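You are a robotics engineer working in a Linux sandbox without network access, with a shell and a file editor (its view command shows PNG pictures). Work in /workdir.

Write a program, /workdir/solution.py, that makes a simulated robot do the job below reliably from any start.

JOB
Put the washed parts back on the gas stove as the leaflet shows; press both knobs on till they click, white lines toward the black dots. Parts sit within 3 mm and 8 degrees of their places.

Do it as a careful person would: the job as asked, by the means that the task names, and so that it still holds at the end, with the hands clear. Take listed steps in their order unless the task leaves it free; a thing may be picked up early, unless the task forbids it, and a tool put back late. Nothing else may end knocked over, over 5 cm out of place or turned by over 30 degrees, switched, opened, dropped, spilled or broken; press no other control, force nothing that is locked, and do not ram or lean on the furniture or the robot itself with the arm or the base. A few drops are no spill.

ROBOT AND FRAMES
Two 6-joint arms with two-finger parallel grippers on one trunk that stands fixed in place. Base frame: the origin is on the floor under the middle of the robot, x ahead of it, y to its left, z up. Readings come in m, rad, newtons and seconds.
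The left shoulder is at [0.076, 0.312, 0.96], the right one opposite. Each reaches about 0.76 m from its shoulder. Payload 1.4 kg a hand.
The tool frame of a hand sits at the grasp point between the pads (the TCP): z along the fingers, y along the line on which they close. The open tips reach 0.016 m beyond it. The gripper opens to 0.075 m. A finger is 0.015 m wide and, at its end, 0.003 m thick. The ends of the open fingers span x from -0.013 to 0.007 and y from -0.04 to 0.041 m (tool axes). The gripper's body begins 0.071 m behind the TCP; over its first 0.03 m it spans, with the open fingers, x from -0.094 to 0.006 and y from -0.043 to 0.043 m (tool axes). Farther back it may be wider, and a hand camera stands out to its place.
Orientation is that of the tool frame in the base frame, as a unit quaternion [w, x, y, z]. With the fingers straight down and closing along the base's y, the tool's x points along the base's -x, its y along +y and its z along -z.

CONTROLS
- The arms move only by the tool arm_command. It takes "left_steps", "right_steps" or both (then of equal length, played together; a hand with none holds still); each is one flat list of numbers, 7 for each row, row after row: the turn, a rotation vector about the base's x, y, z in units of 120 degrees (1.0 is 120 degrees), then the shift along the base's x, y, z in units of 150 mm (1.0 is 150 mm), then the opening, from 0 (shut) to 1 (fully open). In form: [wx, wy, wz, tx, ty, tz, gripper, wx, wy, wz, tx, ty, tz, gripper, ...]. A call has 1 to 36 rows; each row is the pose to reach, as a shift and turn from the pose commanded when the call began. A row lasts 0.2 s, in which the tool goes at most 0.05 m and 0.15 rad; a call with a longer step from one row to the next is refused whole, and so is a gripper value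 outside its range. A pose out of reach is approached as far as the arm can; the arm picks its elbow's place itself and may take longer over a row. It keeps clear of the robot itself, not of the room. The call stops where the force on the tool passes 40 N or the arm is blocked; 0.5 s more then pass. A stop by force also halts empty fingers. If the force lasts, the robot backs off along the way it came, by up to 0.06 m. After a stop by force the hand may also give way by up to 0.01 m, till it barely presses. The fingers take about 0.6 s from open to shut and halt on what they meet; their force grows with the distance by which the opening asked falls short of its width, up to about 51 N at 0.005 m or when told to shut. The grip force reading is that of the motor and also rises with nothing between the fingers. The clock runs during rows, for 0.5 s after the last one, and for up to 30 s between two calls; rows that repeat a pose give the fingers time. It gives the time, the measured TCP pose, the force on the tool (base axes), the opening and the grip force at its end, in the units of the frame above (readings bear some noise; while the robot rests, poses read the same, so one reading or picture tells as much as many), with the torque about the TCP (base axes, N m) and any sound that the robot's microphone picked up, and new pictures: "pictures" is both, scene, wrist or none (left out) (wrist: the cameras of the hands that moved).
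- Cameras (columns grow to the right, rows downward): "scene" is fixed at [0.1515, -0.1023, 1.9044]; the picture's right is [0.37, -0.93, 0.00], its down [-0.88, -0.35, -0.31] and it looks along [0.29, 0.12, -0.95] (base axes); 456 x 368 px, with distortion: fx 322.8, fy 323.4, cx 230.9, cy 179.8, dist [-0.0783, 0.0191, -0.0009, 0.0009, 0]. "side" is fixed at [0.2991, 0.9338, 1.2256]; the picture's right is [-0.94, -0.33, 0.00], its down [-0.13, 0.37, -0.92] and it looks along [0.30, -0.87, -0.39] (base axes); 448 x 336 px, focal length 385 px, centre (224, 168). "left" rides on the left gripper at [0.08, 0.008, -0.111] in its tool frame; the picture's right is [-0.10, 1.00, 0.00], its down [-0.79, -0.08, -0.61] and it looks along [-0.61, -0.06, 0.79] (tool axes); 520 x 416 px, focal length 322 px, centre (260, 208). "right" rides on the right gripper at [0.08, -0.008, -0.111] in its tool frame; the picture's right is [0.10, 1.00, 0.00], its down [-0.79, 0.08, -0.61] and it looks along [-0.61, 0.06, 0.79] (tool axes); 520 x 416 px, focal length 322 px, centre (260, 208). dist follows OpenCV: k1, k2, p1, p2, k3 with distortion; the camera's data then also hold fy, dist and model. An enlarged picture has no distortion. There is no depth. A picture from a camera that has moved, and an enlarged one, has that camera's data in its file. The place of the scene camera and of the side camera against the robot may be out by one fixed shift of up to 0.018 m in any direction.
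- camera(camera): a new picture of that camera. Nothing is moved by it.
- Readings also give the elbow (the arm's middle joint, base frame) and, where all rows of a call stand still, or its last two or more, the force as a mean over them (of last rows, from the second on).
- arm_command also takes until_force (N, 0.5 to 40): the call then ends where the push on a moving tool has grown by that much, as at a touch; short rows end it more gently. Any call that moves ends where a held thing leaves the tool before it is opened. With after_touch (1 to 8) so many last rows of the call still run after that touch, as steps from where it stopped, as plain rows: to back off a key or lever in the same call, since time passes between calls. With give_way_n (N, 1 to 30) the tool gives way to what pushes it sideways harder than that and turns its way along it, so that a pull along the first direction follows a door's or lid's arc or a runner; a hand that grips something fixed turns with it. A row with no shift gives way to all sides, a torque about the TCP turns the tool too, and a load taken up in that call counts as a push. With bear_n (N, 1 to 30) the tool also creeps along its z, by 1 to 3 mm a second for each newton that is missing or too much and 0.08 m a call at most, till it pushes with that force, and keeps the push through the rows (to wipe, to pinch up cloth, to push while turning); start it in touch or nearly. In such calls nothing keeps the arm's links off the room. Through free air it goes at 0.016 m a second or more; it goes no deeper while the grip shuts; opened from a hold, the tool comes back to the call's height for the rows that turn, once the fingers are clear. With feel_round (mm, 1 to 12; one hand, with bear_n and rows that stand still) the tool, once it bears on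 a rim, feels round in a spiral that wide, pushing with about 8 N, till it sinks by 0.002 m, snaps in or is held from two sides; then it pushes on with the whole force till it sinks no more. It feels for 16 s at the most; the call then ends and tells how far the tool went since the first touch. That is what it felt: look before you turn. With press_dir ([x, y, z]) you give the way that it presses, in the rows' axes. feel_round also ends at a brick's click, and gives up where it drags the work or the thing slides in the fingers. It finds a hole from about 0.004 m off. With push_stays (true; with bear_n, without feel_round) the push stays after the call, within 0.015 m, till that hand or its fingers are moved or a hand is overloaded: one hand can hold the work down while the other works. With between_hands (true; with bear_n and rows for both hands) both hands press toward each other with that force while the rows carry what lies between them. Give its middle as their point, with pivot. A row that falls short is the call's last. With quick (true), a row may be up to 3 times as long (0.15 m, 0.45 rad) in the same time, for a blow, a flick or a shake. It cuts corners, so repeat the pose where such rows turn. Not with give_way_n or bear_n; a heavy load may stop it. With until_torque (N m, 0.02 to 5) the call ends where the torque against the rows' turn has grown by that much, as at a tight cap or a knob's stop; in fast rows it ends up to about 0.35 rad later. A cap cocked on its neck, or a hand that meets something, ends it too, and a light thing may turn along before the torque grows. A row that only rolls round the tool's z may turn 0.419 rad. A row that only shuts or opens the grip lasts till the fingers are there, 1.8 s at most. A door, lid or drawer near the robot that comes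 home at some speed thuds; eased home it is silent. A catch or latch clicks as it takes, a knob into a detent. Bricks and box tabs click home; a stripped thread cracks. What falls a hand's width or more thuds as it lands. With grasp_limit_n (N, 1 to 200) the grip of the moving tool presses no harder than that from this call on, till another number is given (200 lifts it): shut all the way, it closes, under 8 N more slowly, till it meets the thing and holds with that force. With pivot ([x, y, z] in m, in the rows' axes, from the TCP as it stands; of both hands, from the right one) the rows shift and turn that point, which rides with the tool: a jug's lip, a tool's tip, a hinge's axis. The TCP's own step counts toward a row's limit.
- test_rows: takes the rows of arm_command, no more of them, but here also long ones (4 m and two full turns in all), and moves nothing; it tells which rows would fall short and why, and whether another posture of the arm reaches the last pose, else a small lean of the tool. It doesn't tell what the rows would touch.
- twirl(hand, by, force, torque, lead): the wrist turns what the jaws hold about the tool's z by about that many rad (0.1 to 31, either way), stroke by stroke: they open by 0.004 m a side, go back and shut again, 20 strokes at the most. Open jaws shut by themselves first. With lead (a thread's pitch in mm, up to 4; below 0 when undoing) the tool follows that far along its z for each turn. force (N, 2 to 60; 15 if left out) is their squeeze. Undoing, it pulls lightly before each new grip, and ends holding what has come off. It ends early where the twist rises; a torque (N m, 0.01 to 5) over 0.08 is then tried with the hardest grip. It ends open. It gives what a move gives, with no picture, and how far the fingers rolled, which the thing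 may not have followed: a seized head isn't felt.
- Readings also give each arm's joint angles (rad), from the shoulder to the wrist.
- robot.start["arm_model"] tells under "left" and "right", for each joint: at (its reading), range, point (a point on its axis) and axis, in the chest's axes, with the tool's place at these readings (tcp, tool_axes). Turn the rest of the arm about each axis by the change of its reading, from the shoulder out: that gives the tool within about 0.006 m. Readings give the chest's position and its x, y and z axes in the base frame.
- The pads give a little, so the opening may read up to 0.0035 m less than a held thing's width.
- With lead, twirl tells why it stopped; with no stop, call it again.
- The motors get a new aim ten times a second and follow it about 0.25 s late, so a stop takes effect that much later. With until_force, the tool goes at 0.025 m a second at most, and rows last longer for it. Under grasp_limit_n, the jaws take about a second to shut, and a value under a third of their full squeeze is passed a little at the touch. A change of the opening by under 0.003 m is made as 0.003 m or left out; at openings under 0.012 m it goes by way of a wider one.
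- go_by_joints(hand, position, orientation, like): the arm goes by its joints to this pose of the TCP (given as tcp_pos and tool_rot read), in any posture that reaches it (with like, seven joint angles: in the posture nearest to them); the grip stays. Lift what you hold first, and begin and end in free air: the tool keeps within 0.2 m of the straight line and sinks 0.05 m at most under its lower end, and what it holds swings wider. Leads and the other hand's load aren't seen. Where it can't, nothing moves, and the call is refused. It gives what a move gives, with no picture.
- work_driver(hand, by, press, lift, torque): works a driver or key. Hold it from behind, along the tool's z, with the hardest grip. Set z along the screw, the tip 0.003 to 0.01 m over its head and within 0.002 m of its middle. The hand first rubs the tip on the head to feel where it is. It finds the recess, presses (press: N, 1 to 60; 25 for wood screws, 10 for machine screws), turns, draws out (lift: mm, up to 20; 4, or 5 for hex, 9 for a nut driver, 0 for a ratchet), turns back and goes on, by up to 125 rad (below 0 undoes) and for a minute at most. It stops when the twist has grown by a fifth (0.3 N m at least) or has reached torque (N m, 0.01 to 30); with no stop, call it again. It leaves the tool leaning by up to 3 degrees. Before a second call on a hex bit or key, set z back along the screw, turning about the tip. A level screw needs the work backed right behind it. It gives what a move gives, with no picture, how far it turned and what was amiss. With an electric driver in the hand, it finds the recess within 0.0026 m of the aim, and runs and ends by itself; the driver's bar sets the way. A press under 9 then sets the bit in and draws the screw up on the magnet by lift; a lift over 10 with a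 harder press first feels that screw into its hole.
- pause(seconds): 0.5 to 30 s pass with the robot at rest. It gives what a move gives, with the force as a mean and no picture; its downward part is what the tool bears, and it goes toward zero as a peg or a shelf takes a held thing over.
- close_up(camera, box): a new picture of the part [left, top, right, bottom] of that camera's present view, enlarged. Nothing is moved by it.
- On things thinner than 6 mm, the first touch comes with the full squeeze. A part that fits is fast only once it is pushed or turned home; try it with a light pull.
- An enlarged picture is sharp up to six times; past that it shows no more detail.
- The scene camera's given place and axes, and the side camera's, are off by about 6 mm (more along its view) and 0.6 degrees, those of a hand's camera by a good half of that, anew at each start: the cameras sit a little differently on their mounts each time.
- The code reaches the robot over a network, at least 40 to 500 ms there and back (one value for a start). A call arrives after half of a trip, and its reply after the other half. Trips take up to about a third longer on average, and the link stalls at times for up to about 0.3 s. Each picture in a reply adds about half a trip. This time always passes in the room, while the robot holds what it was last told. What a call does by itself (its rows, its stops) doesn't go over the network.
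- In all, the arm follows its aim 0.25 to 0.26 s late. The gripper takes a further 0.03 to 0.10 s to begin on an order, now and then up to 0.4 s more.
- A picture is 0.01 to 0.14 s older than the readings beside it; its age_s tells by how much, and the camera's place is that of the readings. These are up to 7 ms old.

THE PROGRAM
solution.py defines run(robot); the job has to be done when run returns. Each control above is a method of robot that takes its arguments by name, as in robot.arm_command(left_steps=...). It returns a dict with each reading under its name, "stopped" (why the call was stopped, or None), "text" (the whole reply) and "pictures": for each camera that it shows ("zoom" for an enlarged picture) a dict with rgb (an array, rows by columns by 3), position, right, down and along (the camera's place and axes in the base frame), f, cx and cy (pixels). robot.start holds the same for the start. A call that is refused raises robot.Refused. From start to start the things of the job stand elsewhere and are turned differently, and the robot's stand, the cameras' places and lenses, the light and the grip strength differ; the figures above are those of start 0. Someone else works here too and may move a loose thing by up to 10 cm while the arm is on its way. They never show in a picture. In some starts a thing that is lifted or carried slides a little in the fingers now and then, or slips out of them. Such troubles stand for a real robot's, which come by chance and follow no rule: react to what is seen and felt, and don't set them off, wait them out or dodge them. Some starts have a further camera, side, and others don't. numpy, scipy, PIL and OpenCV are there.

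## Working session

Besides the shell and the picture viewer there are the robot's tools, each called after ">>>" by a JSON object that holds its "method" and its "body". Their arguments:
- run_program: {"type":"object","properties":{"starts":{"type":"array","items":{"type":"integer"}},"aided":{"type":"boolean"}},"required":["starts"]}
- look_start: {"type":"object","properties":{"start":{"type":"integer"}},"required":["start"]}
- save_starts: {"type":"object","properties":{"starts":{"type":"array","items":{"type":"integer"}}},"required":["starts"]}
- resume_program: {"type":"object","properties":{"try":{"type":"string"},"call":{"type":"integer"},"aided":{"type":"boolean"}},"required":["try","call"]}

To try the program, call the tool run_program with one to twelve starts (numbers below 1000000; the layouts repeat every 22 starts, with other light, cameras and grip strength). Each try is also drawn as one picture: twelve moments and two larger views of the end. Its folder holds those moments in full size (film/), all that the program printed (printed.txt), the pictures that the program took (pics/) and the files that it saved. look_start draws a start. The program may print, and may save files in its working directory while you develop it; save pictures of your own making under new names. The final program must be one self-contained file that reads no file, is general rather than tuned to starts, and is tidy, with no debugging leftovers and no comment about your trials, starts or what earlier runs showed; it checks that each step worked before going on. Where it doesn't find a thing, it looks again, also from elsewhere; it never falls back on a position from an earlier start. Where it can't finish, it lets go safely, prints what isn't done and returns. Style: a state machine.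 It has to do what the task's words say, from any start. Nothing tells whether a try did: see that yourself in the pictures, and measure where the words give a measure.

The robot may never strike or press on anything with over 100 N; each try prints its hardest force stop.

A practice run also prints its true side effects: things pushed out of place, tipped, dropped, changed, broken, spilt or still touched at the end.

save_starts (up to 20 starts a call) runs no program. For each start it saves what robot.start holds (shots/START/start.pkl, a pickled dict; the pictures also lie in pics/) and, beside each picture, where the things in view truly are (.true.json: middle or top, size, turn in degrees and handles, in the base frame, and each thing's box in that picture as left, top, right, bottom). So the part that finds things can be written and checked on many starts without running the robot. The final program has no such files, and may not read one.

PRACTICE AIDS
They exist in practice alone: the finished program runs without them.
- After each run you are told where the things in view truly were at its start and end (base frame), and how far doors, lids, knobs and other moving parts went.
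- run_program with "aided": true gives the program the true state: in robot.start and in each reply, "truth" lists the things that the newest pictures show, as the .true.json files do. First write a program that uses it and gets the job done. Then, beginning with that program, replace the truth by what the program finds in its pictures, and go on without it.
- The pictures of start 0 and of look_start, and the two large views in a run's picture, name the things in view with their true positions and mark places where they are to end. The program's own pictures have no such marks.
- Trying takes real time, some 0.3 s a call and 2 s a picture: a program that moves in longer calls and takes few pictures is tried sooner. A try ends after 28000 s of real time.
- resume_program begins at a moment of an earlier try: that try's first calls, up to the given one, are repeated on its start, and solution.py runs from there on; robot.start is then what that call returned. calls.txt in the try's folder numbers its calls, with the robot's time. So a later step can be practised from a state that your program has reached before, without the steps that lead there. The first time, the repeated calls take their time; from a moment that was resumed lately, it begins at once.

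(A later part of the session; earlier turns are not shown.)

```bash
cd /workdir && cat src/h_plan.py
```

```text
# ---------------------------------------------------------------- what is where

@dataclass(eq=False)
class Part:
    kind: Kind
    burner: int                 # 1 for the left one, -1 for the right one
    pose: np.ndarray = None     # None while it is in the hand or not found
    seated: bool = False
    clicked: bool = False
    tries: int = 0
    lost_at: list = field(default_factory=list)         # where it may have landed when it left the hand
    not_found_at: list = field(default_factory=list)    # where a hand went for it in vain
    failed: list = field(default_factory=list)          # the grips and twists that have not served

    @property
    def name(self):
        return f"{self.kind.name} of the {'left' if self.burner > 0 else 'right'} burner"

    @property
    def middle(self):
        return apply(self.pose, self.kind.middle)


class Table:
    """The stove, the boards and the parts, as far as they have been seen."""

    def __init__(self, stove, boards):
        self.stove, self.boards = stove, boards
        self.level = stove[2, 3] - STOVE_HEIGHT
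        self.parts = [Part(kind, burner) for step in LEAFLET for kind, burner in zip(step, (1, -1))]
        self.first_view, self.first_seen = None, []

    def move_stove(self, stove):
        for part in self.parts:
            if part.seated:
                part.pose = stove @ inverse(self.stove) @ part.pose
        self.stove = stove

    def seat(self, part):
        return self.stove @ pose(np.add(part.kind.seat, (0, part.burner * BURNER_Y * MM, 0)))

    @property
    def rest_spot(self):
        """Free space on the stove's top, where a part can change hands or grips."""
        return apply(self.stove, (-0.115, 0, 0))

    def rest(self, part):
        return pose(self.rest_spot - UP * part.kind.shape.cloud[:, 2].min(), self.stove[:3, :3])

    def spots_round(self, point):
        """The ground under a point and on a ring round it."""
        ground = self.ground()
        return [ground.under(point + offset) for offset in (0, *(about_z(k * 60 * DEG) @ (0.05, 0, 0) for k in range(6)))]

    def in_place(self, part):
        miss = difference(part.pose, self.seat(part))
        askew = abs(wrap(yaw_of(part.pose) - yaw_of(self.stove), part.kind.period)) if part.kind.period else 0
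        if part.kind is KNOB:
            return part.clicked and length(miss[:3]) < 8 * MM
        level = tilt_of(part.pose) < (1.8 if part.kind is SUPPORT else 4) * DEG
        return level and length(miss[:2]) < 7.5 * MM and miss[2] < 1.8 * MM and askew < 7 * DEG

    def beneath(self, part):
        """The parts that this one is stacked on."""
        stacked = part.kind in CROWNS + CAPS
        return [other for other in self.parts if stacked and other.seated and other.burner == part.burner]

    def ground(self):
        """The wide level faces on which a part may lie."""
        terrain = Terrain(self.level)
        terrain.add_slab(apply(self.stove, np.array(PLATE) * MM))
        for board in self.boards:
            terrain.add_slab(apply(board, np.array(BOARD) * MM))
        return terrain

    def terrain(self, *without):
        terrain = self.ground()
        terrain.add_cloud(apply(self.stove, STOVE.cloud))
        for board in self.boards:
            terrain.add_slab(apply(board, np.array(SOCKET) * MM))
        for part in self.parts:
            if part.pose is not None and part not in without:
                terrain.add_cloud(apply(part.pose, part.kind.shape.cloud))
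        return terrain

    def on_stove(self, point):
        x, y, _ = apply(inverse(self.stove), point) / MM
        return PLATE[0][0] < x < PLATE[2][0] and abs(y) < PLATE[2][1]

    def vain_visits(self, kind, T):
        """How often a hand has gone for such a part at this pose and not got it."""
        return sum(flat_distance(apply(T, kind.middle), spot) < 0.025 for part in self.parts if part.kind is kind for spot in part.not_found_at)

    def toll(self, kind, T, change):
        """What speaks against a part at this pose: vain visits, a picture that has not changed there, its having been lost far off."""
        toll = 0.6 * self.vain_visits(kind, T)
        if self.first_seen and not any(kind is other and claim_one_thing(kind, T, other, its) for other, its in self.first_seen):
            falls = [flat_distance(T[:3, 3], spot) for part in self.parts if part.kind is kind for spot in part.lost_at]
            toll += min(falls, default=1) > 0.02 and not change.at(apply(T, kind.shape.sparse_cloud))
            toll += np.interp(min(falls, default=0), (0.05, 0.2), (0, 1))
        return toll * kind.least_merit

    def spots_to_search(self, view, change):
        """Spots on the ground: hints at a part that has moved, and others at which something round lies."""
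        ground = self.ground()
        loose = [part for part in self.parts if not part.seated]

        def on_ground(pixel):
            floor = ground.under(view.on_level(pixel, self.level + 0.03))[2]
            return view.on_level(pixel, floor + 0.018) - 0.018 * UP

        def beside_stove(spot):
            x, y, _ = apply(inverse(self.stove), spot)
            return -0.27 < x < 0.24 and abs(y) < 0.57 and (abs(y) > 0.2 or x < -0.15)

        placed = self.first_seen + [(part.kind, part.pose) for part in self.parts if part.seated]
        explained = np.vstack([np.zeros((0, 3))] + [apply(T, kind.shape.sparse_cloud) for kind, T in placed])
        hints = [on_ground(pixel) for pixel in change.spots(explained)[:4]] + [spot for part in loose for spot in part.lost_at]
        former = [ground.under(part.middle) for part in loose if part.pose is not None]
        rounds = [on_ground(pixel) for pixel in round_spots(view, self.level + 0.026)]
        rounds = [spot for spot in rounds if beside_stove(spot) or any(flat_distance(spot, lead) < 0.05 for lead in hints + former)]
        return hints, rounds[:30] + former

    def share_out(self, found, change):
        """The best of the (kind, fit) pairs that claim no thing twice, one at most for each part that is not seated."""
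        chosen, wanted = [], [part.kind for part in self.parts if not part.seated]
        for kind, fit in found:
            fit.toll = self.toll(kind, fit.pose, change)
        for kind, fit in sorted(found, key=lambda pair: -pair[1].credit):
            rivals = [(other, its.pose) for other, its in chosen]
            rivals += [(part.kind, part.pose) for part in self.parts if part.seated and not goes_on(kind, part.kind)]
            if kind in wanted and not any(claim_one_thing(kind, fit.pose, *rival) for rival in rivals):
                wanted.remove(kind)
                chosen.append((kind, fit))
        return chosen

    def locate(self, view):
        """Give each part that is not seated its likeliest pose, from a picture from above."""
        self.first_view = self.first_view or view
        change = Change(view, self.first_view)
        loose = [part for part in self.parts if not part.seated]
        kinds = list(dict.fromkeys(part.kind for part in loose))
        hints, spots = self.spots_to_search(view, change)
        found = find_small_parts(view, [kind for kind in kinds if kind is not SUPPORT], spots + hints)
        if SUPPORT in kinds:
            sides = [apply(self.stove, (0, 0.4 * side, BOARD_HEIGHT / 2 - STOVE_HEIGHT)) for side in (1, -1)]
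            found += find_supports(view, sides, 0.2) + find_supports(view, [self.stove[:3, 3]] if self.first_seen else [], 0.22)
        seen = [kind for kind, fit in self.share_out(found, change) if kind.shown_by(fit) and fit.credit > 1.3 * kind.least_merit]
        for kind in kinds:
            if seen.count(kind) < sum(part.kind is kind for part in loose):
                print("  searching harder for", kind.name)  #D
                found += search_harder(view, kind, hints, spots)
        chosen = self.share_out(found, change)
        for part in loose:
            part.pose = None
        for kind, fit in sorted(chosen, key=lambda pair: (not self.on_stove(pair[1].pose[:3, 3]), -pair[1].pose[1, 3])):
            part = next(part for part in loose if part.kind is kind and part.pose is None)
            part.pose = grounded(kind, fit.pose, view, self.ground())
            print(f"  found {part.name} s{fit.score:.2f} m{fit.merit:.0f} c{fit.credit:.0f} t{tilt_of(fit.pose)/DEG:.0f}", (difference(part.pose, self.stove)[:3] / MM).round())  #D
        self.first_seen = self.first_seen or [(part.kind, part.pose) for part in loose if part.pose is not None]


# ---------------------------------------------------------------- how to move a part

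LEANS, HEADINGS = np.arange(-90, 91, 5), np.arange(0, 360, 10)
YAWS = np.array([pose(rotation=about_z(heading * DEG)) for heading in HEADINGS])
WRIST_TURNS = np.array([pose(rotation=wrist_rotation(0, *np.array(angles) * DEG))
                        for angles in itertools.product(range(-60, 81, 10), range(-60, 61, 15), range(-105, 106, 15))])
CHANGE_OF_HAND, CHANGE_OF_GRIP, TIPPING = 1.0, 2.5, 9.0     # costs of detours, in the units of an arm's strain


def backed(tools, distance):
    return tools @ pose((0, 0, -distance))


def tool_costs(arm, tools, opening, terrain, rise):
    """How awkward it is to open or shut the hand at each pose, with the way there and away."""
    costs = arm.strain(tools) + 0.3 * (arm.strain(shifted(tools, rise * UP)) + arm.strain(backed(tools, 0.04)))
    fine = np.isfinite(costs)
    if fine.any():
        room = np.min([terrain.clearance(apply(backed(tools[fine], back), hand_cloud(round(opening))))
                       for back in (0, 0.012, 0.03)], 0)
        costs[fine] += np.where(room < -1.5 * MM, np.inf, 2 * np.maximum(1 - room / (6 * MM), 0) ** 2)
    return costs


@lru_cache(None)
def holds(grip, twist=(0, 0)):
    """Tool poses in a part's frame by lean and heading, and what each costs in itself."""
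    tools = np.array([YAWS @ grip.tool(0, lean, twist) for lean in LEANS])
    leaning = (LEANS / 70) ** 2 if grip.from_below else ((LEANS - 15) / 40) ** 2
    allowed = np.outer(np.clip(LEANS, *grip.leans) == LEANS, np.isin(HEADINGS, grip.headings))
    costs = np.where(allowed, grip.cost + leaning[:, None], np.inf)
    return tools, costs + (twist != (0, 0)) * (0.7 + (length(twist) / 15) ** 2 / 2)


@dataclass
class Grasp:
    arm: Arm
    grip: Grip
    twist: tuple
    opening: float
    tool: np.ndarray            # where the open hand goes, in the part's frame
    shut: np.ndarray            # where it is in that frame once the part has followed the jaws
    cost: float


class Route:
    """Plans how a part gets to its seat: straight there, or by way of the rest on the stove's top."""

    def __init__(self, table, arms, part):
        self.table, self.arms, self.part, kind = table, arms, part, part.kind
        self.ground = table.ground()
        self.origin = self.ground.under(part.middle)
        self.rise = kind.entry + 0.012
        self.places = {"seat": table.seat(part), "rest": table.rest(part)}
        self.around, self.around_seat = table.terrain(part), table.terrain(part, *table.beneath(part))
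        self.costs = {(name, arm, grip): self.hold_costs(name, place, arm, grip, (0, 0))
                      for name, place in self.places.items() for arm in arms for grip in kind.grips}
        alike = HEADINGS % round(kind.period / DEG) == 0 if kind.period else HEADINGS >= 0
        self.remaining = {"seat": np.where(alike, 0, np.inf), "rest": np.full(len(HEADINGS), np.inf)}
        for _ in range(0 if kind is SUPPORT else 2):
            ways = [(self.costs["rest", arm, grip], self.onward(arm, grip) + holds(grip)[1]) for arm in arms for grip in kind.grips]
            self.remaining["rest"] = CHANGE_OF_GRIP + np.min([[(np.roll(there, -k, -1) + on).min() for k in range(len(HEADINGS))]
                                                              for there, on in ways], 0)

    def hidden(self, arm, tools):
        """How much of the part the ground hides from the hand's camera at each pose."""
        return self.ground.hidden(ball(self.part.middle, 0.012), apply(tools, arm.lens.eye[None]))

    def costs_at(self, name, arm, tools, opening):
        if name == "origin":
            return np.where(self.hidden(arm, backed(tools, 0.033)) < 0.6, tool_costs(arm, tools, opening, self.around, self.rise), np.inf)
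        if name == "rest":
            return tool_costs(arm, tools, opening, self.around, self.rise)
        too_flat = np.maximum(np.arccos(np.clip(-tools[:, 2, 2], -1, 1)) / DEG - self.part.kind.lean, 0)
        return tool_costs(arm, tools, opening, self.around_seat, self.rise) + (too_flat / 5) ** 2

    def hold_costs(self, name, place, arm, grip, twist):
        tools, own = holds(grip, twist)
        costs, allowed = own.copy(), np.isfinite(own)
        costs[allowed] = self.costs_at(name, arm, place @ tools[allowed], self.opening(grip, twist))
        return costs

    def opening(self, grip, twist):
        return min(75, grip.opening + 0.5 * length(twist))

    def onward(self, arm, grip):
        """For each hold, the cost of the best way on from there. The last resort is to let the part tip upright."""
        tools = holds(grip)[0]
        upright_at = np.arctan2(-tools[..., 2, 0], -tools[..., 2, 2])
        tipping = TIPPING + np.maximum(abs(wrap(upright_at - 15 * DEG)) - 55 * DEG, 0) / (6 * DEG)
        return np.min([tipping] + [np.roll(self.costs[name, arm, grip], -k, -1) + cost for name, costs in self.remaining.items()
                                   for k, cost in enumerate(costs)], 0)

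    def best_grasp(self, present):
        """The best way to take the part where it lies now; None if it is out of reach."""
        best = None
        for arm, grip in itertools.product(self.arms, self.part.kind.grips):
            onward = self.onward(arm, grip) + CHANGE_OF_HAND * (present not in (arm, None))
            for twist in ((0, 0), *grip.twists):
                tools, own = holds(grip, twist)
                own = own + self.part.failed.count((grip, twist))
                if best is None or (own + onward).min() < best.cost:
                    total = self.hold_costs("origin", self.part.pose, arm, grip, twist) + own + onward
                    at = np.unravel_index(np.argmin(total), total.shape)
                    if total[at] < (best.cost if best else np.inf):
                        best = Grasp(arm, grip, twist, self.opening(grip, twist), tools[at], holds(grip)[0][at], total[at])
        return best

    def pinch(self, arm):
        """A way to get hold of a part that is hemmed in so that no grip fits; None if there is none."""
        part = self.part
        points = apply(part.pose, part.kind.shape.sparse_cloud) - part.middle
        opening = min(75, 2 * np.linalg.norm(points, axis=1).max() / MM + 8)
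        tools = backed(pose(part.middle, about_z(arm.bearing(part.middle))) @ WRIST_TURNS, 0.01)
        jaws = tools[:, :3, 1]
        costs = self.costs_at("origin", arm, tools, opening) + (jaws[:, 2] / 0.15) ** 2 + tools[:, 2, 2]
        costs[abs(jaws @ points.T).max(1) > (opening / 2 - 3) * MM] = np.inf
        tool = inverse(part.pose) @ tools[np.argmin(costs)]
        return Grasp(arm, PINCH, (0, 0), opening, tool, tool, costs.min()) if np.isfinite(costs.min()) else None

    def release_costs(self, name, grasp, tools):
        return self.costs_at(name, grasp.arm, tools, min(grasp.opening, grasp.grip.opening))

    def best_place(self, grasp, hold, names):
        """Where to put the part, now that it is held so: the place's name and the part's pose there."""
        options = []
        for name in names:
            costs = self.remaining[name] + self.release_costs(name, grasp, self.places[name] @ YAWS @ hold)
            options.append((costs.min(), name, self.places[name] @ YAWS[np.argmin(costs)]))
        cost, name, place = min(options, key=lambda option: option[0])
        spots = [self.origin] + [self.table.rest_spot] * (self.part.kind is not SUPPORT)
        return (name, place) if np.isfinite(cost) else ("rest", self.most_upright(grasp, hold, spots))

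    def most_upright(self, grasp, hold, spots):
        """A pose at one of the spots in which the part can be let go so that it tips as upright as this hold allows."""
        kind, options = self.part.kind, []
        for spot in spots:
            places = pose(rotation=about_z(grasp.arm.bearing(spot))) @ WRIST_TURNS @ inverse(hold)
            lowest = apply(places, kind.shape.sparse_cloud)[..., 2].min(1)
            places = shifted(places, spot - np.c_[apply(places, kind.middle[None])[:, 0, :2], lowest])
            costs = self.release_costs("rest", grasp, places @ hold) + (np.arccos(np.clip(places[:, 2, 2], -1, 1)) / (15 * DEG)) ** 2
            options.append((costs.min(), places[np.argmin(costs)]))
        cost, place = min(options, key=lambda option: option[0])
        return place if np.isfinite(cost) else None
```

```bash
cd /workdir && cat src/i_task.py
```

```text
# ---------------------------------------------------------------- the job

def likeliest_hole(stuck_at):
    """The offset at which a hidden hole most likely lies, given those at which a part did not go in."""
    spots = lattice((-4, 4), (-4, 4), (0,), 0.25) * MM

    def bell(centre, width):
        return np.exp(-0.5 * np.sum((spots - centre)[:, :2] ** 2, 1) / width ** 2)

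    return spots[np.argmax(bell(0, 1.0 * MM) * np.prod([1 - 0.3 * bell(spot, 0.7 * MM) for spot in stuck_at], 0))]


class Job:
    """A state machine: each state is a method that does one step, checks it and returns the next state.

    wake -> survey -> calibrate -> choose -> look -> plan -> approach -> take -> carry -> align -> insert
    -> confirm (-> press) -> release -> check -> choose ... -> inspect -> finish. A stopped move leads to recover.
    """
    MOST_TRIES, MOST_MISSES, MOST_MISHAPS = 12, 7, 20
    STOVE_VIEWS = ((-0.12, 0.12, 0.11, -25, 18), (-0.12, 0.02, 0.08, -60, 22), (-0.09, 0.07, 0.09, 0, 32),
                   (-0.14, 0.06, 0.15, -20, 15), (-0.1, 0.1, 0.13, -40, 28))     # over the stove: x, y, z, heading, lean

    def __init__(self, robot):
        self.robot = robot
        self.arms = [Arm(robot, name) for name in ("left", "right")]
        self.boxes = survey_boxes(robot.start["pictures"]["scene"])
        self.parked, self.calibrated = set(), set()
        self.table = self.part = self.route = self.grasp = None
        self.hold = self.place = self.place_name = None
        self.clearest = 0.0     # the best score with which the part at hand has been seen from close by
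        self.stuck_at = []      # where, beside its place, it has failed to go in
        self.mishaps = self.fresh_starts = self.inspections = self.misses = self.glances = 0

    def run(self):
        state = self.wake
        while state:
            state = self.step(state)

    def step(self, state):
        try:
            return state()
        except (Mishap, self.robot.Refused, ValueError, cv2.error) as trouble:
            self.arm = getattr(trouble, "arm", self.arm)
            print(f"Trouble with the {self.arm.name} arm: {trouble}")
            print(__import__("traceback").format_exc() * (not isinstance(trouble, Mishap)))  #D
            self.mishaps += 1
            return self.recover if self.mishaps < self.MOST_MISHAPS + 4 else self.report

    # -- helpers

    def terrain(self):
        return self.table.terrain() if self.table else Terrain(TABLE_HEIGHT + 0.1)

    def park(self, *arms):
        for arm in arms:
            if arm not in self.parked:
                arm.travel(facing((0.1, 0.52 * arm.sign, 1.0), 70 * DEG * arm.sign, 0), self.terrain(), opening=75)
                self.parked.add(arm)

    def use(self, arm):
        self.park(*(other for other in self.arms if other is not arm))
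        self.parked.discard(arm)
        self.arm = arm

    def overview(self):
        """A picture of the whole table from above. If the stove has moved, what is known moves with it."""
        self.park(*self.arms)
        view = mosaic([self.robot.close_up(camera="scene", box=box)["pictures"]["zoom"] for box in self.boxes])
        if self.table:
            fit = follow_stove(self.table.stove, view)
            self.note("stove followed", fit, self.table.stove)  #D
            if fit.score > 0.3 and length(difference(fit.pose, self.table.stove) / spread(1.5, 1, 1, 0.4)) > 1:
                self.table.move_stove(fit.pose)
                self.calibrated.clear()
                for arm in self.arms:
                    arm.calibration.distrust()
        return view

    def screens(self, *without):
        """The parts whose places are known, as things that hide what lies behind them."""
        return [(part.kind.shape, part.pose, 1.5 * MM) for part in self.table.parts
                if part.pose is not None and part not in without]

    def close_up(self, T, margin):
        """An enlarged view of the part at hand, expected at this pose."""
        kind = self.part.kind
        view = View(self.arm.close_up(ball(apply(T, kind.middle), kind.radius + margin)))
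        return self.arm.aim([view], self.screens(self.part))[0]

    def sight_stove(self, close_ups=(), screens=()):
        """Correct the arm's idea of its pose by the stove in its pictures; true if it was seen about where expected."""
        arm, stove = self.arm, self.table.stove
        views = arm.aim([View(arm.picture()), *close_ups], [*self.screens(), *screens])
        from_above = views[0].eye[2] - stove[2, 3] > 0.035
        doubt = arm.doubt_at(stove[:3, 3])
        fit = refind_stove(stove, views, doubt)
        if fit.score < 0.45 and from_above:
            fit = refind_stove(stove, views, doubt + np.diag(spread(12, 12, 2.5, 1.5) ** 2))
        noise = fit.covariance + np.diag(spread(0.2, 0.2, 0.05, 0.05) ** 2)
        step = difference(fit.pose, stove)
        surprise = step @ np.linalg.solve(doubt + noise, step)
        believed = fit.score > 0.45 and (surprise < 40 or from_above and fit.merit > (90 if surprise < 150 else 180))
        if believed:
            if surprise > 150:
                arm.calibration.distrust()
            arm.learn(stove, fit.pose, noise)
        arm.aim(views, self.screens(self.part))
        self.note("stove" + " IGNORED" * (not believed) + " z%.0f" % surprise, fit, stove, views[0])  #D
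        return believed and surprise < 150

    def holding(self):
        return self.arm.loaded and (self.grasp.grip is PINCH or abs(self.arm.width + 1 - self.grasp.grip.width) < 3.5)

    def held_pose(self):
        return self.arm.tool @ inverse(self.hold)

    def load(self):
        return apply(inverse(self.hold), self.part.kind.shape.sparse_cloud)

    def see_in_hand(self, *other_holds):
        """Measure how the part sits in the fingers, where it may have slid or swung."""
        arm, kind = self.arm, self.part.kind
        view = self.close_up(self.held_pose(), 0.014)
        if not self.holding():
            raise Mishap(arm, f"the {self.part.name} is not gripped as it was")
        fit = max((track(kind, view, arm.tool @ inverse(hold), spread(2, 2, 4, 4)) for hold in (self.hold, *other_holds)),
                  key=lambda fit: fit.merit)
        if fit.score < max(0.5, 0.85 * self.clearest):
            slid = [arm.tool @ pose((x, 0, z), turn([0, swing * DEG, 0])) @ inverse(self.hold) for swing in range(-48, 49, 8)
                    for x, z in itertools.product((-0.008, 0, 0.008), repeat=2)]
            others = [track(kind, view, T, spread(2, 2, 4, 4)) for _, T in matches(kind.shape, slid, view, 6 * MM, MM)[:3]]
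            fit = max([fit] + [other for other in others if other.merit > 1.1 * fit.merit], key=lambda fit: fit.merit)
        self.note("in hand", fit, self.held_pose(), view, kind)  #D
        if fit.score < 0.38:
            raise Mishap(arm, f"the {self.part.name} is not to be seen in the hand")
        self.hold, self.clearest = inverse(fit.pose) @ arm.tool, fit.score
        return view

    def entry(self):
        return self.part.kind.entry if self.place_name == "seat" else 0

    def sweep(self):
        return self.part.kind.sweep * (1 + self.misses % 2 / 2) if self.place_name == "seat" else 0

    def forward(self):
        return Posture(self.arm.base, self.goal()).out

    def goal(self, height=0.0):
        """The tool's pose with the part at this height over its place."""
        return shifted(self.place @ self.hold, height * UP)

    def aim(self, height=0.0):
        """The goal, moved to where the part is best set down to find its way in."""
        return shifted(self.goal(height), likeliest_hole(self.stuck_at) - self.sweep() * self.forward())

    def viewpoint(self):
        """A pose from which the hand's camera sees the part, from another side at each try."""
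        arm, part = self.arm, self.part
        azimuth = arm.bearing(part.middle)
        nearest = 0.13 if part.kind is SUPPORT else 0.08
        options = np.array(list(itertools.product(range(-45, 46, 15), range(0, 56, 5), (0, 0.04, 0.1, 0.17))))
        tools = np.array([backed(facing(part.middle, azimuth + swing * DEG, lean * DEG), nearest + farther) for swing, lean, farther in options])
        unwanted = np.sum(((options - ((-30, 0, 30)[part.tries % 3], 0, 0)) / (35, 30, 0.03)) ** 2, 1)
        return tools[np.argmin(tool_costs(arm, tools, 75, self.terrain(), 0) + unwanted + 10 * self.route.hidden(arm, tools))]

    def identify(self, view):
        """Fit the part near where it is thought to be, however it lies."""
        part, kind, sigma = self.part, self.part.kind, spread(8, 8, 6, 10)
        if kind is SUPPORT:
            turned = [part.pose @ pose(rotation=about_z(yaw * DEG)) for yaw in range(-45, 45, 5)]
            guesses = [part.pose] + [T for _, T in matches(kind.shape, turned, view, 25 * MM, 3 * MM)[:1]]
            return max((fit_support(T, [view], 15 * MM) for T in guesses), key=lambda fit: fit.merit)
        spot = np.r_[part.middle[:2], apply(part.pose, kind.shape.sparse_cloud)[:, 2].min()]
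        spots = [spot] + [spot + height * UP for height in (0.012, 0.024) if spot[2] > self.table.stove[2, 3] - 0.01]
        fit = max((recognise(kind, view, guesses, 25 * MM, sigma) for guesses in
                   ([part.pose], [T for at in spots for T in stances(kind, at, range(0, 61, 15))])), key=lambda fit: fit.credit)
        if fit.score < 0.6 or part.lost_at:
            fallen = recognise(kind, view, stances(kind, spot, range(75, 181, 15)), 25 * MM, sigma)
            fit = fallen if fallen.credit > 1.1 * fit.credit + 3 else fit
        return right_way_up(kind, fit, view, sigma) if kind in CROWNS + CAPS and kind.shown_by(fit) else fit

    def not_there(self):
        """Look from above again; if the hand has been here in vain before, its aim may be at fault."""
        if self.table.vain_visits(self.part.kind, self.part.pose):
            self.calibrated.discard(self.arm)
            self.arm.calibration.distrust()
        self.part.not_found_at.append(self.part.middle)
        return self.survey

    def note(self, *what):  #D
        pass  #D
  #D
    # -- states: getting to know the table

    def wake(self):
        for arm in self.arms:
            if not arm.find_mount():
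                self.park(arm)
                arm.find_mount()
        return self.survey

    def survey(self):
        view = self.overview()
        if self.table is None:
            stove = find_stove(view)
            self.note("stove in scene", stove)  #D
            if stove.score < 0.3:
                return self.start_afresh
            self.table = Table(stove.pose, [fit.pose for fit in find_boards(view, stove.pose) if fit.score > 0.3])
        self.table.locate(view)
        return self.calibrate

    def calibrate(self):
        for arm in self.arms[::-1]:
            if arm in self.calibrated:
                continue
            self.use(arm)
            sightings = 0
            for x, y, z, heading, lean in self.STOVE_VIEWS:
                if sightings < 3:
                    tool = facing(apply(self.table.stove, (x, y * arm.sign, z)), heading * DEG * arm.sign, lean * DEG)
                    arm.travel(tool, self.terrain())
                    sightings += self.sight_stove()
            if sightings < 2:
                return self.start_afresh
            self.calibrated.add(arm)
        return self.choose

    def start_afresh(self):
        self.park(*self.arms)
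        self.table, self.calibrated = None, set()
        for arm in self.arms:
            arm.calibration = Calibration(arm.base)
        self.fresh_starts += 1
        return self.survey if self.fresh_starts < 3 else self.finish

    # -- states: taking a part

    def choose(self):
        self.part = part = next((part for part in self.table.parts if not part.seated), None)
        if part is None:
            return self.inspect
        part.tries += 1
        if part.tries > self.MOST_TRIES or self.mishaps >= self.MOST_MISHAPS:
            return self.finish
        if part.pose is None:
            return self.survey
        self.route = Route(self.table, self.arms, part)
        grasp = self.route.best_grasp(None if self.arm in self.parked else self.arm)
        self.use(grasp.arm if grasp else min(self.arms, key=lambda arm: flat_distance(arm.base, part.middle)))
        return self.look

    def look(self):
        arm, part, kind = self.arm, self.part, self.part.kind
        on_stove = self.table.on_stove(part.middle)
        arm.travel(self.viewpoint(), self.terrain(), opening=75)
        view = self.close_up(part.pose, 0.03)
        if on_stove:
            self.sight_stove()
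            arm.aim([view], self.screens(part))
        fit = self.identify(view)
        self.note("look", fit, part.pose, view, kind)  #D
        if not kind.shown_by(fit):
            return self.not_there()
        part.pose = fit.pose
        part.seated = self.table.in_place(part)
        if part.seated:
            return self.choose
        drop = self.table.ground().drop(apply(part.pose, kind.shape.cloud))
        self.note("drop %.1f" % (drop / MM))  #D
        if abs(drop) < 0.012 and not on_stove:
            before = arm.tool
            arm.learn(shifted(part.pose, -drop * UP), part.pose, np.diag(spread(100, 1.5, 30, 30) ** 2))
            part.pose = arm.tool @ inverse(before) @ part.pose
        self.clearest = fit.score
        return self.plan

    def plan(self):
        self.grasp = self.route.best_grasp(self.arm) or self.route.pinch(self.arm)
        if self.grasp is None:
            return self.not_there()
        return self.approach if self.grasp.arm is self.arm else self.choose

    def approach(self):
        arm, part = self.arm, self.part
        arm.travel(backed(part.pose @ self.grasp.tool, 0.033), self.terrain(), opening=self.grasp.opening)
        view = self.close_up(part.pose, 0.015)
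        fit = track(part.kind, view, part.pose, spread(3, 3, 1.5, 2))
        self.note("approach", fit, part.pose, view, part.kind)  #D
        if fit.score > max(0.38, 0.55 * self.clearest):
            part.pose, self.clearest = fit.pose, fit.score
            return self.take
        fit = self.identify(view)
        self.note("second look", fit, part.pose, view, part.kind)  #D
        arm.move(backed(arm.tool, 0.04))
        if not part.kind.shown_by(fit) or part.tries >= self.MOST_TRIES:
            return self.choose
        part.pose, part.tries = fit.pose, part.tries + 1
        return self.plan

    def take(self):
        arm, part, grasp = self.arm, self.part, self.grasp
        tool = part.pose @ grasp.tool
        arm.move(backed(tool, 0.01), pace=0.015)
        arm.settle(backed(tool, 0.004), 2 * MM, 1)
        arm.settle(tool, 1.2 * MM, 3)
        arm.trace("take", tool)  #D
        self.hold = inverse(part.pose) @ arm.tool
        arm.grip(0)
        if not self.holding():
            if not arm.loaded:
                part.not_found_at.append(part.middle)
            part.failed.append((grasp.grip, grasp.twist))
            arm.grip(grasp.opening)
            arm.move(backed(tool, 0.05))
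            return self.choose
        self.hold[:3, 3] -= self.hold[:3, 1] * (self.hold[:3, 1] @ (self.hold[:3, 3] - grasp.tool[:3, 3]))
        lifted = shifted(arm.tool, self.route.rise * UP)
        aside = self.route.around.way_out(apply(lifted @ inverse(self.hold), part.kind.shape.sparse_cloud))
        self.note("aside %s" % (aside / MM)) if aside.any() else None  #D
        part.pose, part.clicked, part.lost_at, part.not_found_at = None, False, [], []
        arm.clicked = False
        arm.move(lifted, pace=0.01)
        arm.settle(shifted(lifted, aside), 4 * MM, 2)
        arm.clicked = False
        arm.allow_for_sag()
        if grasp.grip is PINCH:
            return self.lay_aside
        self.see_in_hand(*[grasp.shut] * (not np.allclose(grasp.shut, grasp.tool)))
        self.misses, self.stuck_at = 0, []
        return self.carry

    def lay_aside(self):
        """Take a part that could only be pinched to the rest, where there is room for a proper grip."""
        self.place = self.route.most_upright(self.grasp, self.hold, [self.table.rest_spot])
        if self.place is not None:
            self.arm.travel(self.goal(0.02), self.terrain(), self.load())
        return self.let_go

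    # -- states: putting it in its place

    def carry(self):
        names = ("seat", "rest") if self.misses < self.MOST_MISSES else ("rest",)
        self.place_name, self.place = self.route.best_place(self.grasp, self.hold, names)
        if self.place is None:
            return self.let_go
        self.glances = 0
        self.arm.travel(self.aim(self.entry() + 0.014), self.terrain(), self.load())
        return self.align

    def align(self):
        arm, kind = self.arm, self.part.kind
        self.sight_stove([self.see_in_hand()], [(kind.shape, self.held_pose(), 1.5 * MM)])
        if not kind.period:
            self.place = self.place @ pose(rotation=about_z(yaw_of(inverse(self.place) @ self.held_pose())))
        self.glances += 1
        if self.glances == 1 and not np.isfinite(self.route.release_costs(self.place_name, self.grasp, self.goal()[None])[0]):
            name, place = self.route.best_place(self.grasp, self.hold, ("seat", "rest"))
            if place is None or name != self.place_name or length(difference(place, self.place)[3:]) > 15 * DEG:
                return self.carry
        hover = self.aim(self.entry() + 3.5 * MM)
        miss = arm.miss(hover)
        arm.trace("seen", self.goal())  #D
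        if self.glances > 1 and (length(miss[:2]) < 1.1 * MM and length(miss[3:]) < 1.3 * DEG or self.glances > 3):
            return self.insert
        arm.sink(hover, 7)
        return self.align if self.place_name == "seat" else self.insert

    def insert(self):
        """Lower the part until it is in or bears on something; one with a sweep is slid on until it drops in."""
        arm, goal, forward = self.arm, self.goal(), self.forward()
        arm.clicked = False
        free_lag, free_force = arm.lag, arm.force[2]
        step = arm.miss(self.aim())
        offset, touched = -arm.miss(goal)[:3], []
        step[2] = -min(offset[2] + 1.5 * MM, 5.5 * MM)
        for _ in range(16):
            arm.nudge(step, 3 * MM)
            arm.trace("down" if step[2] else "slide", goal)  #D
            offset = -arm.miss(goal)[:3]
            touched += [offset] if offset[2] < self.entry() + MM else []
            skidding = touched and flat_distance(offset, touched[0]) > 3 * MM + 2 * self.sweep()
            bearing = arm.lag - free_lag > (4.5 if self.sweep() else 5.5) * MM or arm.force[2] - free_force > 11
            sliding = self.sweep() and offset[2] > self.entry() - 2.5 * MM and offset @ forward < self.sweep()
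            if offset[2] < 0.8 * MM or skidding or bearing and not sliding:
                break
            step = np.r_[1.5 * MM * forward if bearing else -min(offset[2] + 1.5 * MM, 5.5 * MM) * UP, 0, 0, 0]
        self.stuck_at += touched[::max(1, len(touched) // 2)] or [offset]
        return self.confirm if self.place_name == "seat" else self.release

    def confirm(self):
        kind = self.part.kind
        self.see_in_hand()
        miss = difference(self.held_pose(), self.place)
        gap = (apply(self.held_pose(), kind.shape.sparse_cloud) - apply(self.place, kind.shape.sparse_cloud))[:, 2].max()
        self.note("gap %.1f" % (gap / MM), Fit(self.held_pose()), self.place)  #D
        if gap > min(kind.entry - 2 * MM, 7.5 * MM) or kind is KNOB and abs(miss[5]) > 6 * DEG and not self.arm.clicked:
            return self.retry
        return self.press if kind is KNOB else self.release

    def press(self):
        arm = self.arm
        for _ in range(12):
            if arm.clicked or length(arm.force) > 31:
                break
            arm.nudge(np.r_[-3 * MM * UP, 0, 0, 0], 3 * MM)
            arm.trace("press", self.goal())  #D
        return self.release if arm.clicked else self.retry

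    def retry(self):
        arm = self.arm
        arm.move(shifted(arm.tool, max(self.goal(self.entry() + 0.011)[2, 3] - arm.tool[2, 3], 0.004) * UP), pace=0.01)
        self.misses += 1
        self.glances = 0
        if self.misses < self.MOST_MISSES:
            return self.align
        self.part.failed.append((self.grasp.grip, self.grasp.twist))
        return self.carry

    def release(self):
        arm, part = self.arm, self.part
        part.pose, part.clicked = self.held_pose(), arm.clicked
        arm.nudge(0.7 * difference(arm.reading, arm.command))
        arm.grip(self.grasp.grip.opening)
        arm.move(backed(arm.tool, 0.045))
        arm.allow_for_sag()
        if tilt_of(self.place) > 10 * DEG:
            part.lost_at = self.table.spots_round(part.middle)
        return self.check if self.place_name == "seat" else self.choose

    def check(self):
        part, kind = self.part, self.part.kind
        view = self.close_up(part.pose, 0.015)
        self.sight_stove([view])
        fit = max((track(kind, view, guess, spread(2, 3, 3, 3)) for guess in (part.pose, self.place)), key=lambda fit: fit.merit)
        self.note("placed", fit, self.place, view, kind)  #D
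        if fit.score > 0.4:
            part.pose = fit.pose
            part.seated = self.table.in_place(part)
        return self.choose

    # -- states: trouble, and the end

    def recover(self):
        """After a stopped move: get clear, then go on with the part in the hand or look for it."""
        arm, part = self.arm, self.part
        self.parked.discard(arm)
        if arm.opening > 0:
            arm.move(shifted(backed(arm.tool, 0.03), 0.01 * UP))
            return self.survey
        if arm.clicked and part.kind is KNOB:
            return self.release
        if not self.holding() or self.grasp.grip is PINCH or self.misses >= self.MOST_MISSES or self.mishaps >= self.MOST_MISHAPS:
            return self.let_go
        self.misses += 3
        arm.move(shifted(arm.tool, 0.02 * UP))
        self.see_in_hand()
        return self.carry

    def let_go(self):
        """Lower what the hand may still hold onto whatever lies under it, and open."""
        arm, part = self.arm, self.part
        part.pose, part.lost_at = None, self.table.spots_round(apply(self.held_pose(), part.kind.middle))
        if arm.loaded:
            points = apply(arm.tool, np.vstack([self.load(), hand_cloud(round(arm.width))]))
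            lowered = shifted(arm.tool, -max(self.terrain().clearance_below(points) - 2 * MM, 0) * UP)
            try:
                arm.move(lowered, pace=0.005, until_force=20)
            except Mishap:
                pass
            arm.grip(self.grasp.opening)
        arm.move(shifted(backed(arm.tool, 0.03), 0.015 * UP))
        return self.survey

    def inspect(self):
        """Look the finished stove over from above; what is in doubt is looked at from close by."""
        self.inspections += 1
        view = self.overview()
        for part in self.table.parts:
            if part.kind not in BODIES + CROWNS:
                view.screens = self.screens(part)
                fit = track(part.kind, view, self.table.seat(part), spread(1.5, 0.5, 1, 3))
                self.note("inspect " + part.name, fit, self.table.seat(part))  #D
                part.seated = self.inspections > 1 or fit.score > 0.35 and flat_distance(fit.pose[:3, 3], self.table.seat(part)[:3, 3]) < 4.5 * MM
        return self.finish if all(part.seated for part in self.table.parts) else self.choose

    def finish(self):
        self.park(*self.arms)
        return self.report

    def report(self):
        if self.table is None:
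            print("Not done: the stove was not found.")
        for part in self.table.parts if self.table else ():
            if not part.seated:
                print(f"Not done: the {part.name} is not in its place.")


def run(robot):
    Job(robot).run()
```

```bash
cd /workdir && cat src/a_head.py src/e_terrain.py && sed -n 1,224p src/c_models.py
```

```text
"""Put the washed parts back on a two-burner gas stove, in the order of its leaflet."""
import itertools
from dataclasses import dataclass, field
from functools import cached_property, lru_cache

import cv2
import numpy as np
from scipy.spatial import ConvexHull, cKDTree
from scipy.spatial.transform import Rotation

cv2.setNumThreads(1)

MM = 0.001
DEG = np.pi / 180
UP = np.array([0.0, 0.0, 1.0])


# ---------------------------------------------------------------- poses (4 x 4 matrices)

def pose(position=(0, 0, 0), rotation=None):
    T = np.eye(4)
    T[:3, 3] = position
    if rotation is not None:
        T[:3, :3] = rotation
    return T


def turn(vector):
    return cv2.Rodrigues(np.asarray(vector, float))[0]


def turn_of(R):
    return Rotation.from_matrix(R[:3, :3]).as_rotvec()


def about_z(angle):
    return turn([0, 0, angle])


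def inverse(T):
    return pose(-T[:3, :3].T @ T[:3, 3], T[:3, :3].T)


def apply(T, points):
    """Points carried by a pose, or by each pose of a stack."""
    origin = T[:3, 3] if T.ndim == 2 else T[:, None, :3, 3]
    return np.asarray(points) @ np.swapaxes(T[..., :3, :3], -1, -2) + origin


def nudged(T, step):
    """T shifted by step[:3] and turned by step[3:] about its own origin, in world axes."""
    moved = shifted(T, step[..., :3])
    moved[..., :3, :3] = Rotation.from_rotvec(step[..., 3:]).as_matrix() @ T[..., :3, :3]
    return moved


def shifted(T, shift):
    moved = T.copy()
    moved[..., :3, 3] += shift
    return moved


def blend(A, B, share):
    return nudged(A, share * difference(B, A))


def difference(A, B):
    """The step that nudges B into A."""
    return np.r_[A[:3, 3] - B[:3, 3], turn_of(A[:3, :3] @ B[:3, :3].T)]


def wrap(angle, period=2 * np.pi):
    return (angle + period / 2) % period - period / 2


def yaw_of(T):
    return np.arctan2(T[1, 0] - T[0, 1], T[0, 0] + T[1, 1])


def tilt_of(T):
    return np.arccos(np.clip(T[2, 2], -1, 1))


def length(vector):
    return float(np.linalg.norm(vector))


def flat_distance(a, b):
    return length(a[:2] - b[:2])


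def lever(offset):
    """Turns a small step about one point into the same step about a point at this offset."""
    matrix = np.eye(6)
    matrix[:3, 3:] = np.cross(np.eye(3), offset).T
    return matrix


def spread(xy, z, tilt, yaw):
    """Standard deviations of a pose, from millimetres and degrees."""
    return np.array([xy * MM, xy * MM, z * MM, tilt * DEG, tilt * DEG, yaw * DEG])

# ---------------------------------------------------------------- room to move

class Terrain:
    """A map of heights over the table, for finding how near points come to anything on it."""
    CELL = 2 * MM
    CORNER = np.array([0.1, -0.9])
    SIZE = (500, 900)
    RADII = np.array([0, 1, 2, 3, 5, 8, 12])

    def __init__(self, level):
        self.heights = np.full(self.SIZE, level, np.float32)

    def cells(self, points):
        index = np.rint((points[..., :2] - self.CORNER) / self.CELL).astype(int)
        return np.clip(index[..., 0], 0, self.SIZE[0] - 1), np.clip(index[..., 1], 0, self.SIZE[1] - 1)

    def add_slab(self, corners):
        mask = np.zeros(self.SIZE, np.uint8)
        cv2.fillConvexPoly(mask, np.stack(self.cells(corners)[::-1], 1).astype(np.int32), 1)
        np.maximum(self.heights, corners[:, 2].max(), out=self.heights, where=mask > 0)

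    def add_cloud(self, points):
        np.maximum.at(self.heights, self.cells(points), points[:, 2])

    @cached_property
    def grown(self):
        """The heights with everything made wider by each of the radii."""
        return np.dstack([cv2.dilate(self.heights, cv2.getStructuringElement(cv2.MORPH_ELLIPSE, (2 * r + 1,) * 2))
                          for r in self.RADII])

    @cached_property
    def shrunk(self):
        return cv2.erode(self.heights, np.ones((7, 7), np.uint8))

    def clearance(self, points):
        """The least distance to the terrain over each set of points; below zero if inside it."""
        above = points[..., 2:] - self.grown[self.cells(points)]
        return np.maximum(above, np.where(self.RADII > 0, (self.RADII - 0.5) * self.CELL, -1)).min((-1, -2))

    def lift(self, points):
        """How far each set of points has to rise to be over all that is near it."""
        return (self.grown[(*self.cells(points), -1)] - points[..., 2]).max(-1)

    def way_out(self, points):
        """The small level shift that best frees the points, as from under a rim."""
        shifts = lattice((-10, 10), (-10, 10), (0,), 10) * MM
        room = np.minimum(self.clearance(points + shifts[:, None]), 5 * MM)
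        return shifts[np.argmax(room - 0.1 * np.linalg.norm(shifts, axis=1))]

    def clearance_below(self, points):
        return float((points[:, 2] - self.grown[(*self.cells(points), 1)]).min())

    def drop(self, points):
        """How far the points can fall, edges of the terrain not counted."""
        return float((points[:, 2] - self.shrunk[self.cells(points)]).min())

    def hidden(self, points, eyes):
        """The share of the points that the terrain hides from each eye."""
        rays = points + np.linspace(0.03, 0.6, 20)[:, None, None, None] * (eyes - points)
        return np.any(self.heights[self.cells(rays)] > rays[..., 2], 0).mean(-1)

    def under(self, point):
        return point - UP * self.drop(point[None])


# ---------------------------------------------------------------- the stove, its parts and the hand
# The stove's frame lies on its top between the burners, with x toward the back.
# A part's frame has the stove's axes when the part is in its place.

TABLE_HEIGHT = 0.74
STOVE_HEIGHT = 69.5 * MM
BOARD_HEIGHT = 12 * MM
PLATE = [(-160, -190, 0), (100, -190, 0), (100, 190, 0), (-160, 190, 0)]
BOARD = [(-165, -105, 0), (165, -105, 0), (165, 105, 0), (-165, 105, 0)]
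SOCKET = [(-48, 27, 8), (-8, 27, 8), (-8, 67, 8), (-48, 67, 8)]
BURNER_Y, STEM_X, FOOT = 92, -122, 68


def stove_shape():
    shape = Shape(3)
    shape.outline(PLATE, 6)
    for y, pin_x in ((BURNER_Y, -42), (-BURNER_Y, -34)):
        for i, j in itertools.product((-1, 1), repeat=2):
            shape.ring(5.25, 0, (i * FOOT, y + j * FOOT))
        shape.ring(57.5, 0, (0, y), 5)
        for radius, z, x, dy in ((12.65, 0, 0, 0), (4.4, 0, -95, 0), (12.5, 0.5, STEM_X, 0),
                                 (3.6, 0, -112.2, 26.2), (2.7, 0, -133.6, 25.3)):
            shape.ring(radius, z, (x, y + dy))
        shape.cylinder(2.5, 0, 24, (pin_x, y), "top", 2)
        shape.cylinder(2.75, 0.5, 15, (STEM_X, y), "top", 2)
    return shape


def board_shape():
    shape = Shape(6)
    for a, b in zip(np.array(BOARD), np.roll(BOARD, -1, 0)):
        shape.line(a + 0.07 * (b - a), b + 0.07 * (a - b))
    shape.outline(SOCKET, 3)
    return shape


def body_shape(radius, bare=False):
    shape = Shape(1.5)
    shape.cylinder(12.3, -20.6, 0.4, rims="bottom")
    shape.disc(radius, 0.4, 9, 0.5)
    shape.cylinder(12.5, 9, 17.1)
    shape.bore(8.67, 9, 17.1)
    shape.ring(11.57, 18)
    shape.ring(8.67, 18)
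    if not bare:
        shape.box((-radius - 17.1, -radius + 1.2), (-7.9, 7.9), (0.4, 5))
        shape.ring(3.85, 5, (-radius - 9.2, 0))
    return shape


def crown_shape(radius):
    shape = Shape(1.5)
    shape.disc(radius, 0.35, 16, 0.47)
    shape.bore(13.1, 0.35, 16)
    for bore, z in ((13.1, 0.35), (13.1, 15.53), (13.57, 16)):
        shape.ring(bore, z)
    return shape


def cap_shape(radius):
    shape = Shape(1.5)
    shape.cylinder(radius - 0.45, 0, 6.5)
    shape.cylinder(11.9, -5.8, 0, rims="bottom")
    return shape


def knob_shape(bare=False):
    shape = Shape(1.2)
    shape.disc(18, 0.4, 9, 0.5)
    for ends in ((-17.43, -5.1), (5.1, 17.43)):
        shape.box(ends, (-5.41, 5.41), (9, 14.95))
    shape.rounded_box((-17.43, 17.43), (-5.41, 5.41), (14.95, 23.82), 1.77)
    if not bare:
        shape.outline([(0.8, -2.35, 24.3), (16.7, -2.35, 24.3), (16.7, 2.35, 24.3), (0.8, 2.35, 24.3)])
    return shape


def support_shape():
    shape = Shape(4)
    for quarter in range(4):
        shape.box((FOOT - 3.7, FOOT + 3.7), (-FOOT - 3.7, FOOT + 3.7), (14.1, 22), quarter, "y")
        shape.box((62.45, 71.45), (-2.66, 2.66), (22, 58), quarter, "z")
        shape.box((34.35, 71.45), (-2.66, 2.66), (48, 58), quarter)
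        shape.cylinder(4.67, 1.2, 14.1, about_z(quarter * np.pi / 2)[:2, :2] @ [FOOT, FOOT], "bottom", 2)
    return shape


@lru_cache(64)
def finger_edges(opening):
    """The edges of both fingers that the hand's camera sees, in the tool frame."""
    corners = np.array([(-9.0, 0.2, 13.9), (-58.2, 3.3, -38.6), (3.8, 1.0, 19.1), (4.2, 3.6, 18.8),
                        (4.1, 4.8, 12.7), (4.2, 8.6, -9.3), (4.4, 26.7, -53.0)])
    shape = Shape()
    for side in (-1, 1):
        placed = (corners + (0, opening / 2, 0)) * (1, side, 1)
        for a, b, step in ((0, 1, 2.4), (0, 2, 2.2), (2, 3, 0.6), (3, 4, 1.0), (4, 5, 1.4), (5, 6, 2.0)):
            shape.line(placed[a], placed[b], step)
    return shape


FINGER_SECTIONS = np.array([  # z, x from and to, thickness
    (16, -8, 7, 3), (6, -14, 7, 5), (-10, -31, 7, 9), (-39, -58, 7, 20), (-71, -88, 7, 30)])


@lru_cache(64)
def hand_screen(opening):
    """The solids of a hand that hide things from its own camera."""
    shape = Shape()
    for side in (-1, 1):
        shape.hull([(x, side * (opening / 2 + y), z + 2)
                    for z, x0, x1, thickness in FINGER_SECTIONS for x in (x0, x1) for y in (0, thickness)])
    shape.hull(list(itertools.product((-94, 6), (-55, 55), (-110, -60))))
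    return shape


@lru_cache(64)
def hand_cloud(opening):
    """Points on the underside of a hand, its camera included, that could touch something."""
    points = []
    for z in (16, 13, 10, 6, 1, -4, -10, -17, -24, -31, -39, -49, -60, -71):
        x0, x1, thickness = (np.interp(-z, -FINGER_SECTIONS[:, 0], FINGER_SECTIONS[:, k]) for k in (1, 2, 3))
        for side in (-1, 1):
            points += [(x, side * (opening / 2 + y), z) for x in np.linspace(x0, x1, 4) for y in (0.5, thickness)]
    body = lattice((-101, 6), (-47, 47), (-65, -83, -101, -125, -150, -175), 15)    # with room for the wrist to give
    points += list(body[(body[:, 2] == -65) | np.isin(body[:, 0], (-101, 6)) | (abs(body[:, 1]) == 47)])
    points += list(lattice((72, 98), (-20, 20), (-100, -130), 14))
    points += list(lattice((20, 60), (-15, 15), (-112,), 15))
    return np.array(points) * MM


def either_way(*twists):
    return tuple((sign * roll, sign * skew) for roll, skew in twists for sign in (1, -1))


@dataclass(frozen=True)
class Grip:
    """A family of ways to hold a part, in millimetres and degrees."""
    spot: tuple                 # where the fingers go, with x along the hand's heading
    width: float
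    opening: float
    headings: tuple = tuple(range(0, 360, 10))
    cost: float = 0.0
    leans: tuple = (-90, 90)    # as far as the rest of the part leaves room for the fingers
    twists: tuple = ()          # rolls and skews of the open hand that the part follows as the jaws shut
    by_tips: bool = True        # the lowest corner of the tips goes to the spot, else the pads' middle
    from_below: bool = False    # for a part that lies overturned; the spot is overturned with it

    def tool(self, heading, lean, twist=(0, 0)):
        """The tool's pose in the part's frame."""
        R = turn([0, -lean * DEG, 0]) @ np.diag([-1.0, 1.0, -1.0])
        point = np.zeros(3)
        if self.by_tips:
            point = R @ (np.clip(0.17 * lean, -8, 7), 0, 16 - 0.2 * max(abs(lean) - 70, 0))
            point[2] = min((R @ (x, 0, 16))[2] for x in (-8, 7))
        side = about_z(heading * DEG) @ turn([np.pi * self.from_below, 0, 0])
        return pose(rotation=side) @ pose(np.array(self.spot) * MM, turn([twist[0] * DEG, 0, twist[1] * DEG])) @ pose(-point * MM, R)


@dataclass(frozen=True, eq=False)
class Kind:
    name: str
    shape: Shape
    core: Shape                 # the shape without what tells its yaw
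    radius: float
    period: float               # the turn after which it looks the same; 0 if it is round
    grips: tuple
    seat: tuple                 # its place against its burner's middle
    entry: float                # how far above its place it first touches
    least_merit: float          # what a fit has to reach to be more than chance
    lean: float = 45            # the hand's lean, in degrees, beyond which it grows hard to put on
    sweep: float = 0.0          # how far short of its hole it is set down, to be slid forward into it

    @cached_property
    def middle(self):
        return UP * (self.shape.cloud[:, 2].min() + self.shape.cloud[:, 2].max()) / 2

    def shown_by(self, fit):
        return fit.score > 0.43 and fit.merit > self.least_merit


def body_kind(size, radius):
    past_tab = tuple((end + turned) % 360 for end in (0, 180) for turned in range(-40, 41, 10))
    grips = (Grip((0, 0, 10.4), 25, 40, leans=(-40, 70)),
             Grip((0, 0, 2), 2 * radius, min(75, 2 * radius + 14), past_tab, 1.0),
             Grip((0, 0, -10), 2 * radius, min(75, 2 * radius + 14), past_tab, from_below=True),
             Grip((0, 0, 4), 24.6, 40, leans=(-40, 90), from_below=True))
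    return Kind(f"{size} burner body", body_shape(radius), body_shape(radius, True), (radius + 17) * MM, 2 * np.pi,
                grips, (0, 0, 0), 21 * MM, 52)


def crown_kind(size, radius):
    shape = crown_shape(radius)
    grips = (Grip((0, 0, 3), 2 * radius, min(75, 2 * radius + 18)),
             Grip((0, 0, 7), 2 * radius, 2 * radius + 10, cost=0.6, twists=either_way((8, 0))),
             Grip((0, 0, -13), 2 * radius, 2 * radius + 12, from_below=True))
    return Kind(f"{size} burner crown", shape, shape, radius * MM, 0, grips, (0, 0, 9 * MM), 9 * MM, 42)


def cap_kind(size, radius):
    shape = cap_shape(radius)
    grips = (Grip((0, 0, -2.5), 2 * radius - 1, min(75, 2 * radius + 18)),
             Grip((0, 0, -0.5), 2 * radius - 1, 2 * radius + 10, cost=0.6),
             Grip((0, 0, -0.5), 2 * radius - 1, 2 * radius + 10, cost=3.0, twists=either_way((8, 0))),
             Grip((0, 0, -6.5), 2 * radius - 1, 2 * radius + 12, from_below=True))
    return Kind(f"{size} burner cap", shape, shape, radius * MM, 0, grips, (0, 0, 25 * MM), 6 * MM, 26, sweep=3.2 * MM)


BODIES = body_kind("large", 33), body_kind("small", 25)
CROWNS = crown_kind("large", 29), crown_kind("small", 21)
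CAPS = cap_kind("large", 30), cap_kind("small", 22)
SUPPORT = Kind("pan support", support_shape(), support_shape(), 100 * MM, np.pi / 2,
               (Grip((-64, 0, 51), 6.5, 30, (0, 90, 180, 270), 0, (-40, 70), either_way((0, 10), (0, 20), (0, 30)), by_tips=False),),
               (0, 0, -7.8 * MM), 8 * MM, 140, lean=70)
KNOB = Kind("gas knob", knob_shape(), knob_shape(True), 18 * MM, 2 * np.pi,
            (Grip((0, 0, 10.9), 11.2, 26, (0, 180), 0, (-40, 70), either_way((0, 15), (0, 30), (15, 0), (30, 0))),
             Grip((0, 0, 11.5), 35, 48, (90, 270), 0.3, twists=either_way((0, 12), (12, 0))),
             Grip((0, 0, 3), 36, 50, cost=1.2),
             Grip((0, 0, 4.5), 36, 44, cost=2.0),
             Grip((0, 0, -11), 36, 48, from_below=True)),
            (STEM_X * MM, 0, 2 * MM), 13 * MM, 30, lean=33)
PINCH = Grip((0, 0, 0), 0, 75)      # the jaws round a part's middle, whichever way it lies
LEAFLET = BODIES, CROWNS, CAPS, (SUPPORT, SUPPORT), (KNOB, KNOB)    # each step: left burner, right burner
STOVE, BOARD_EDGES = stove_shape(), board_shape()
```

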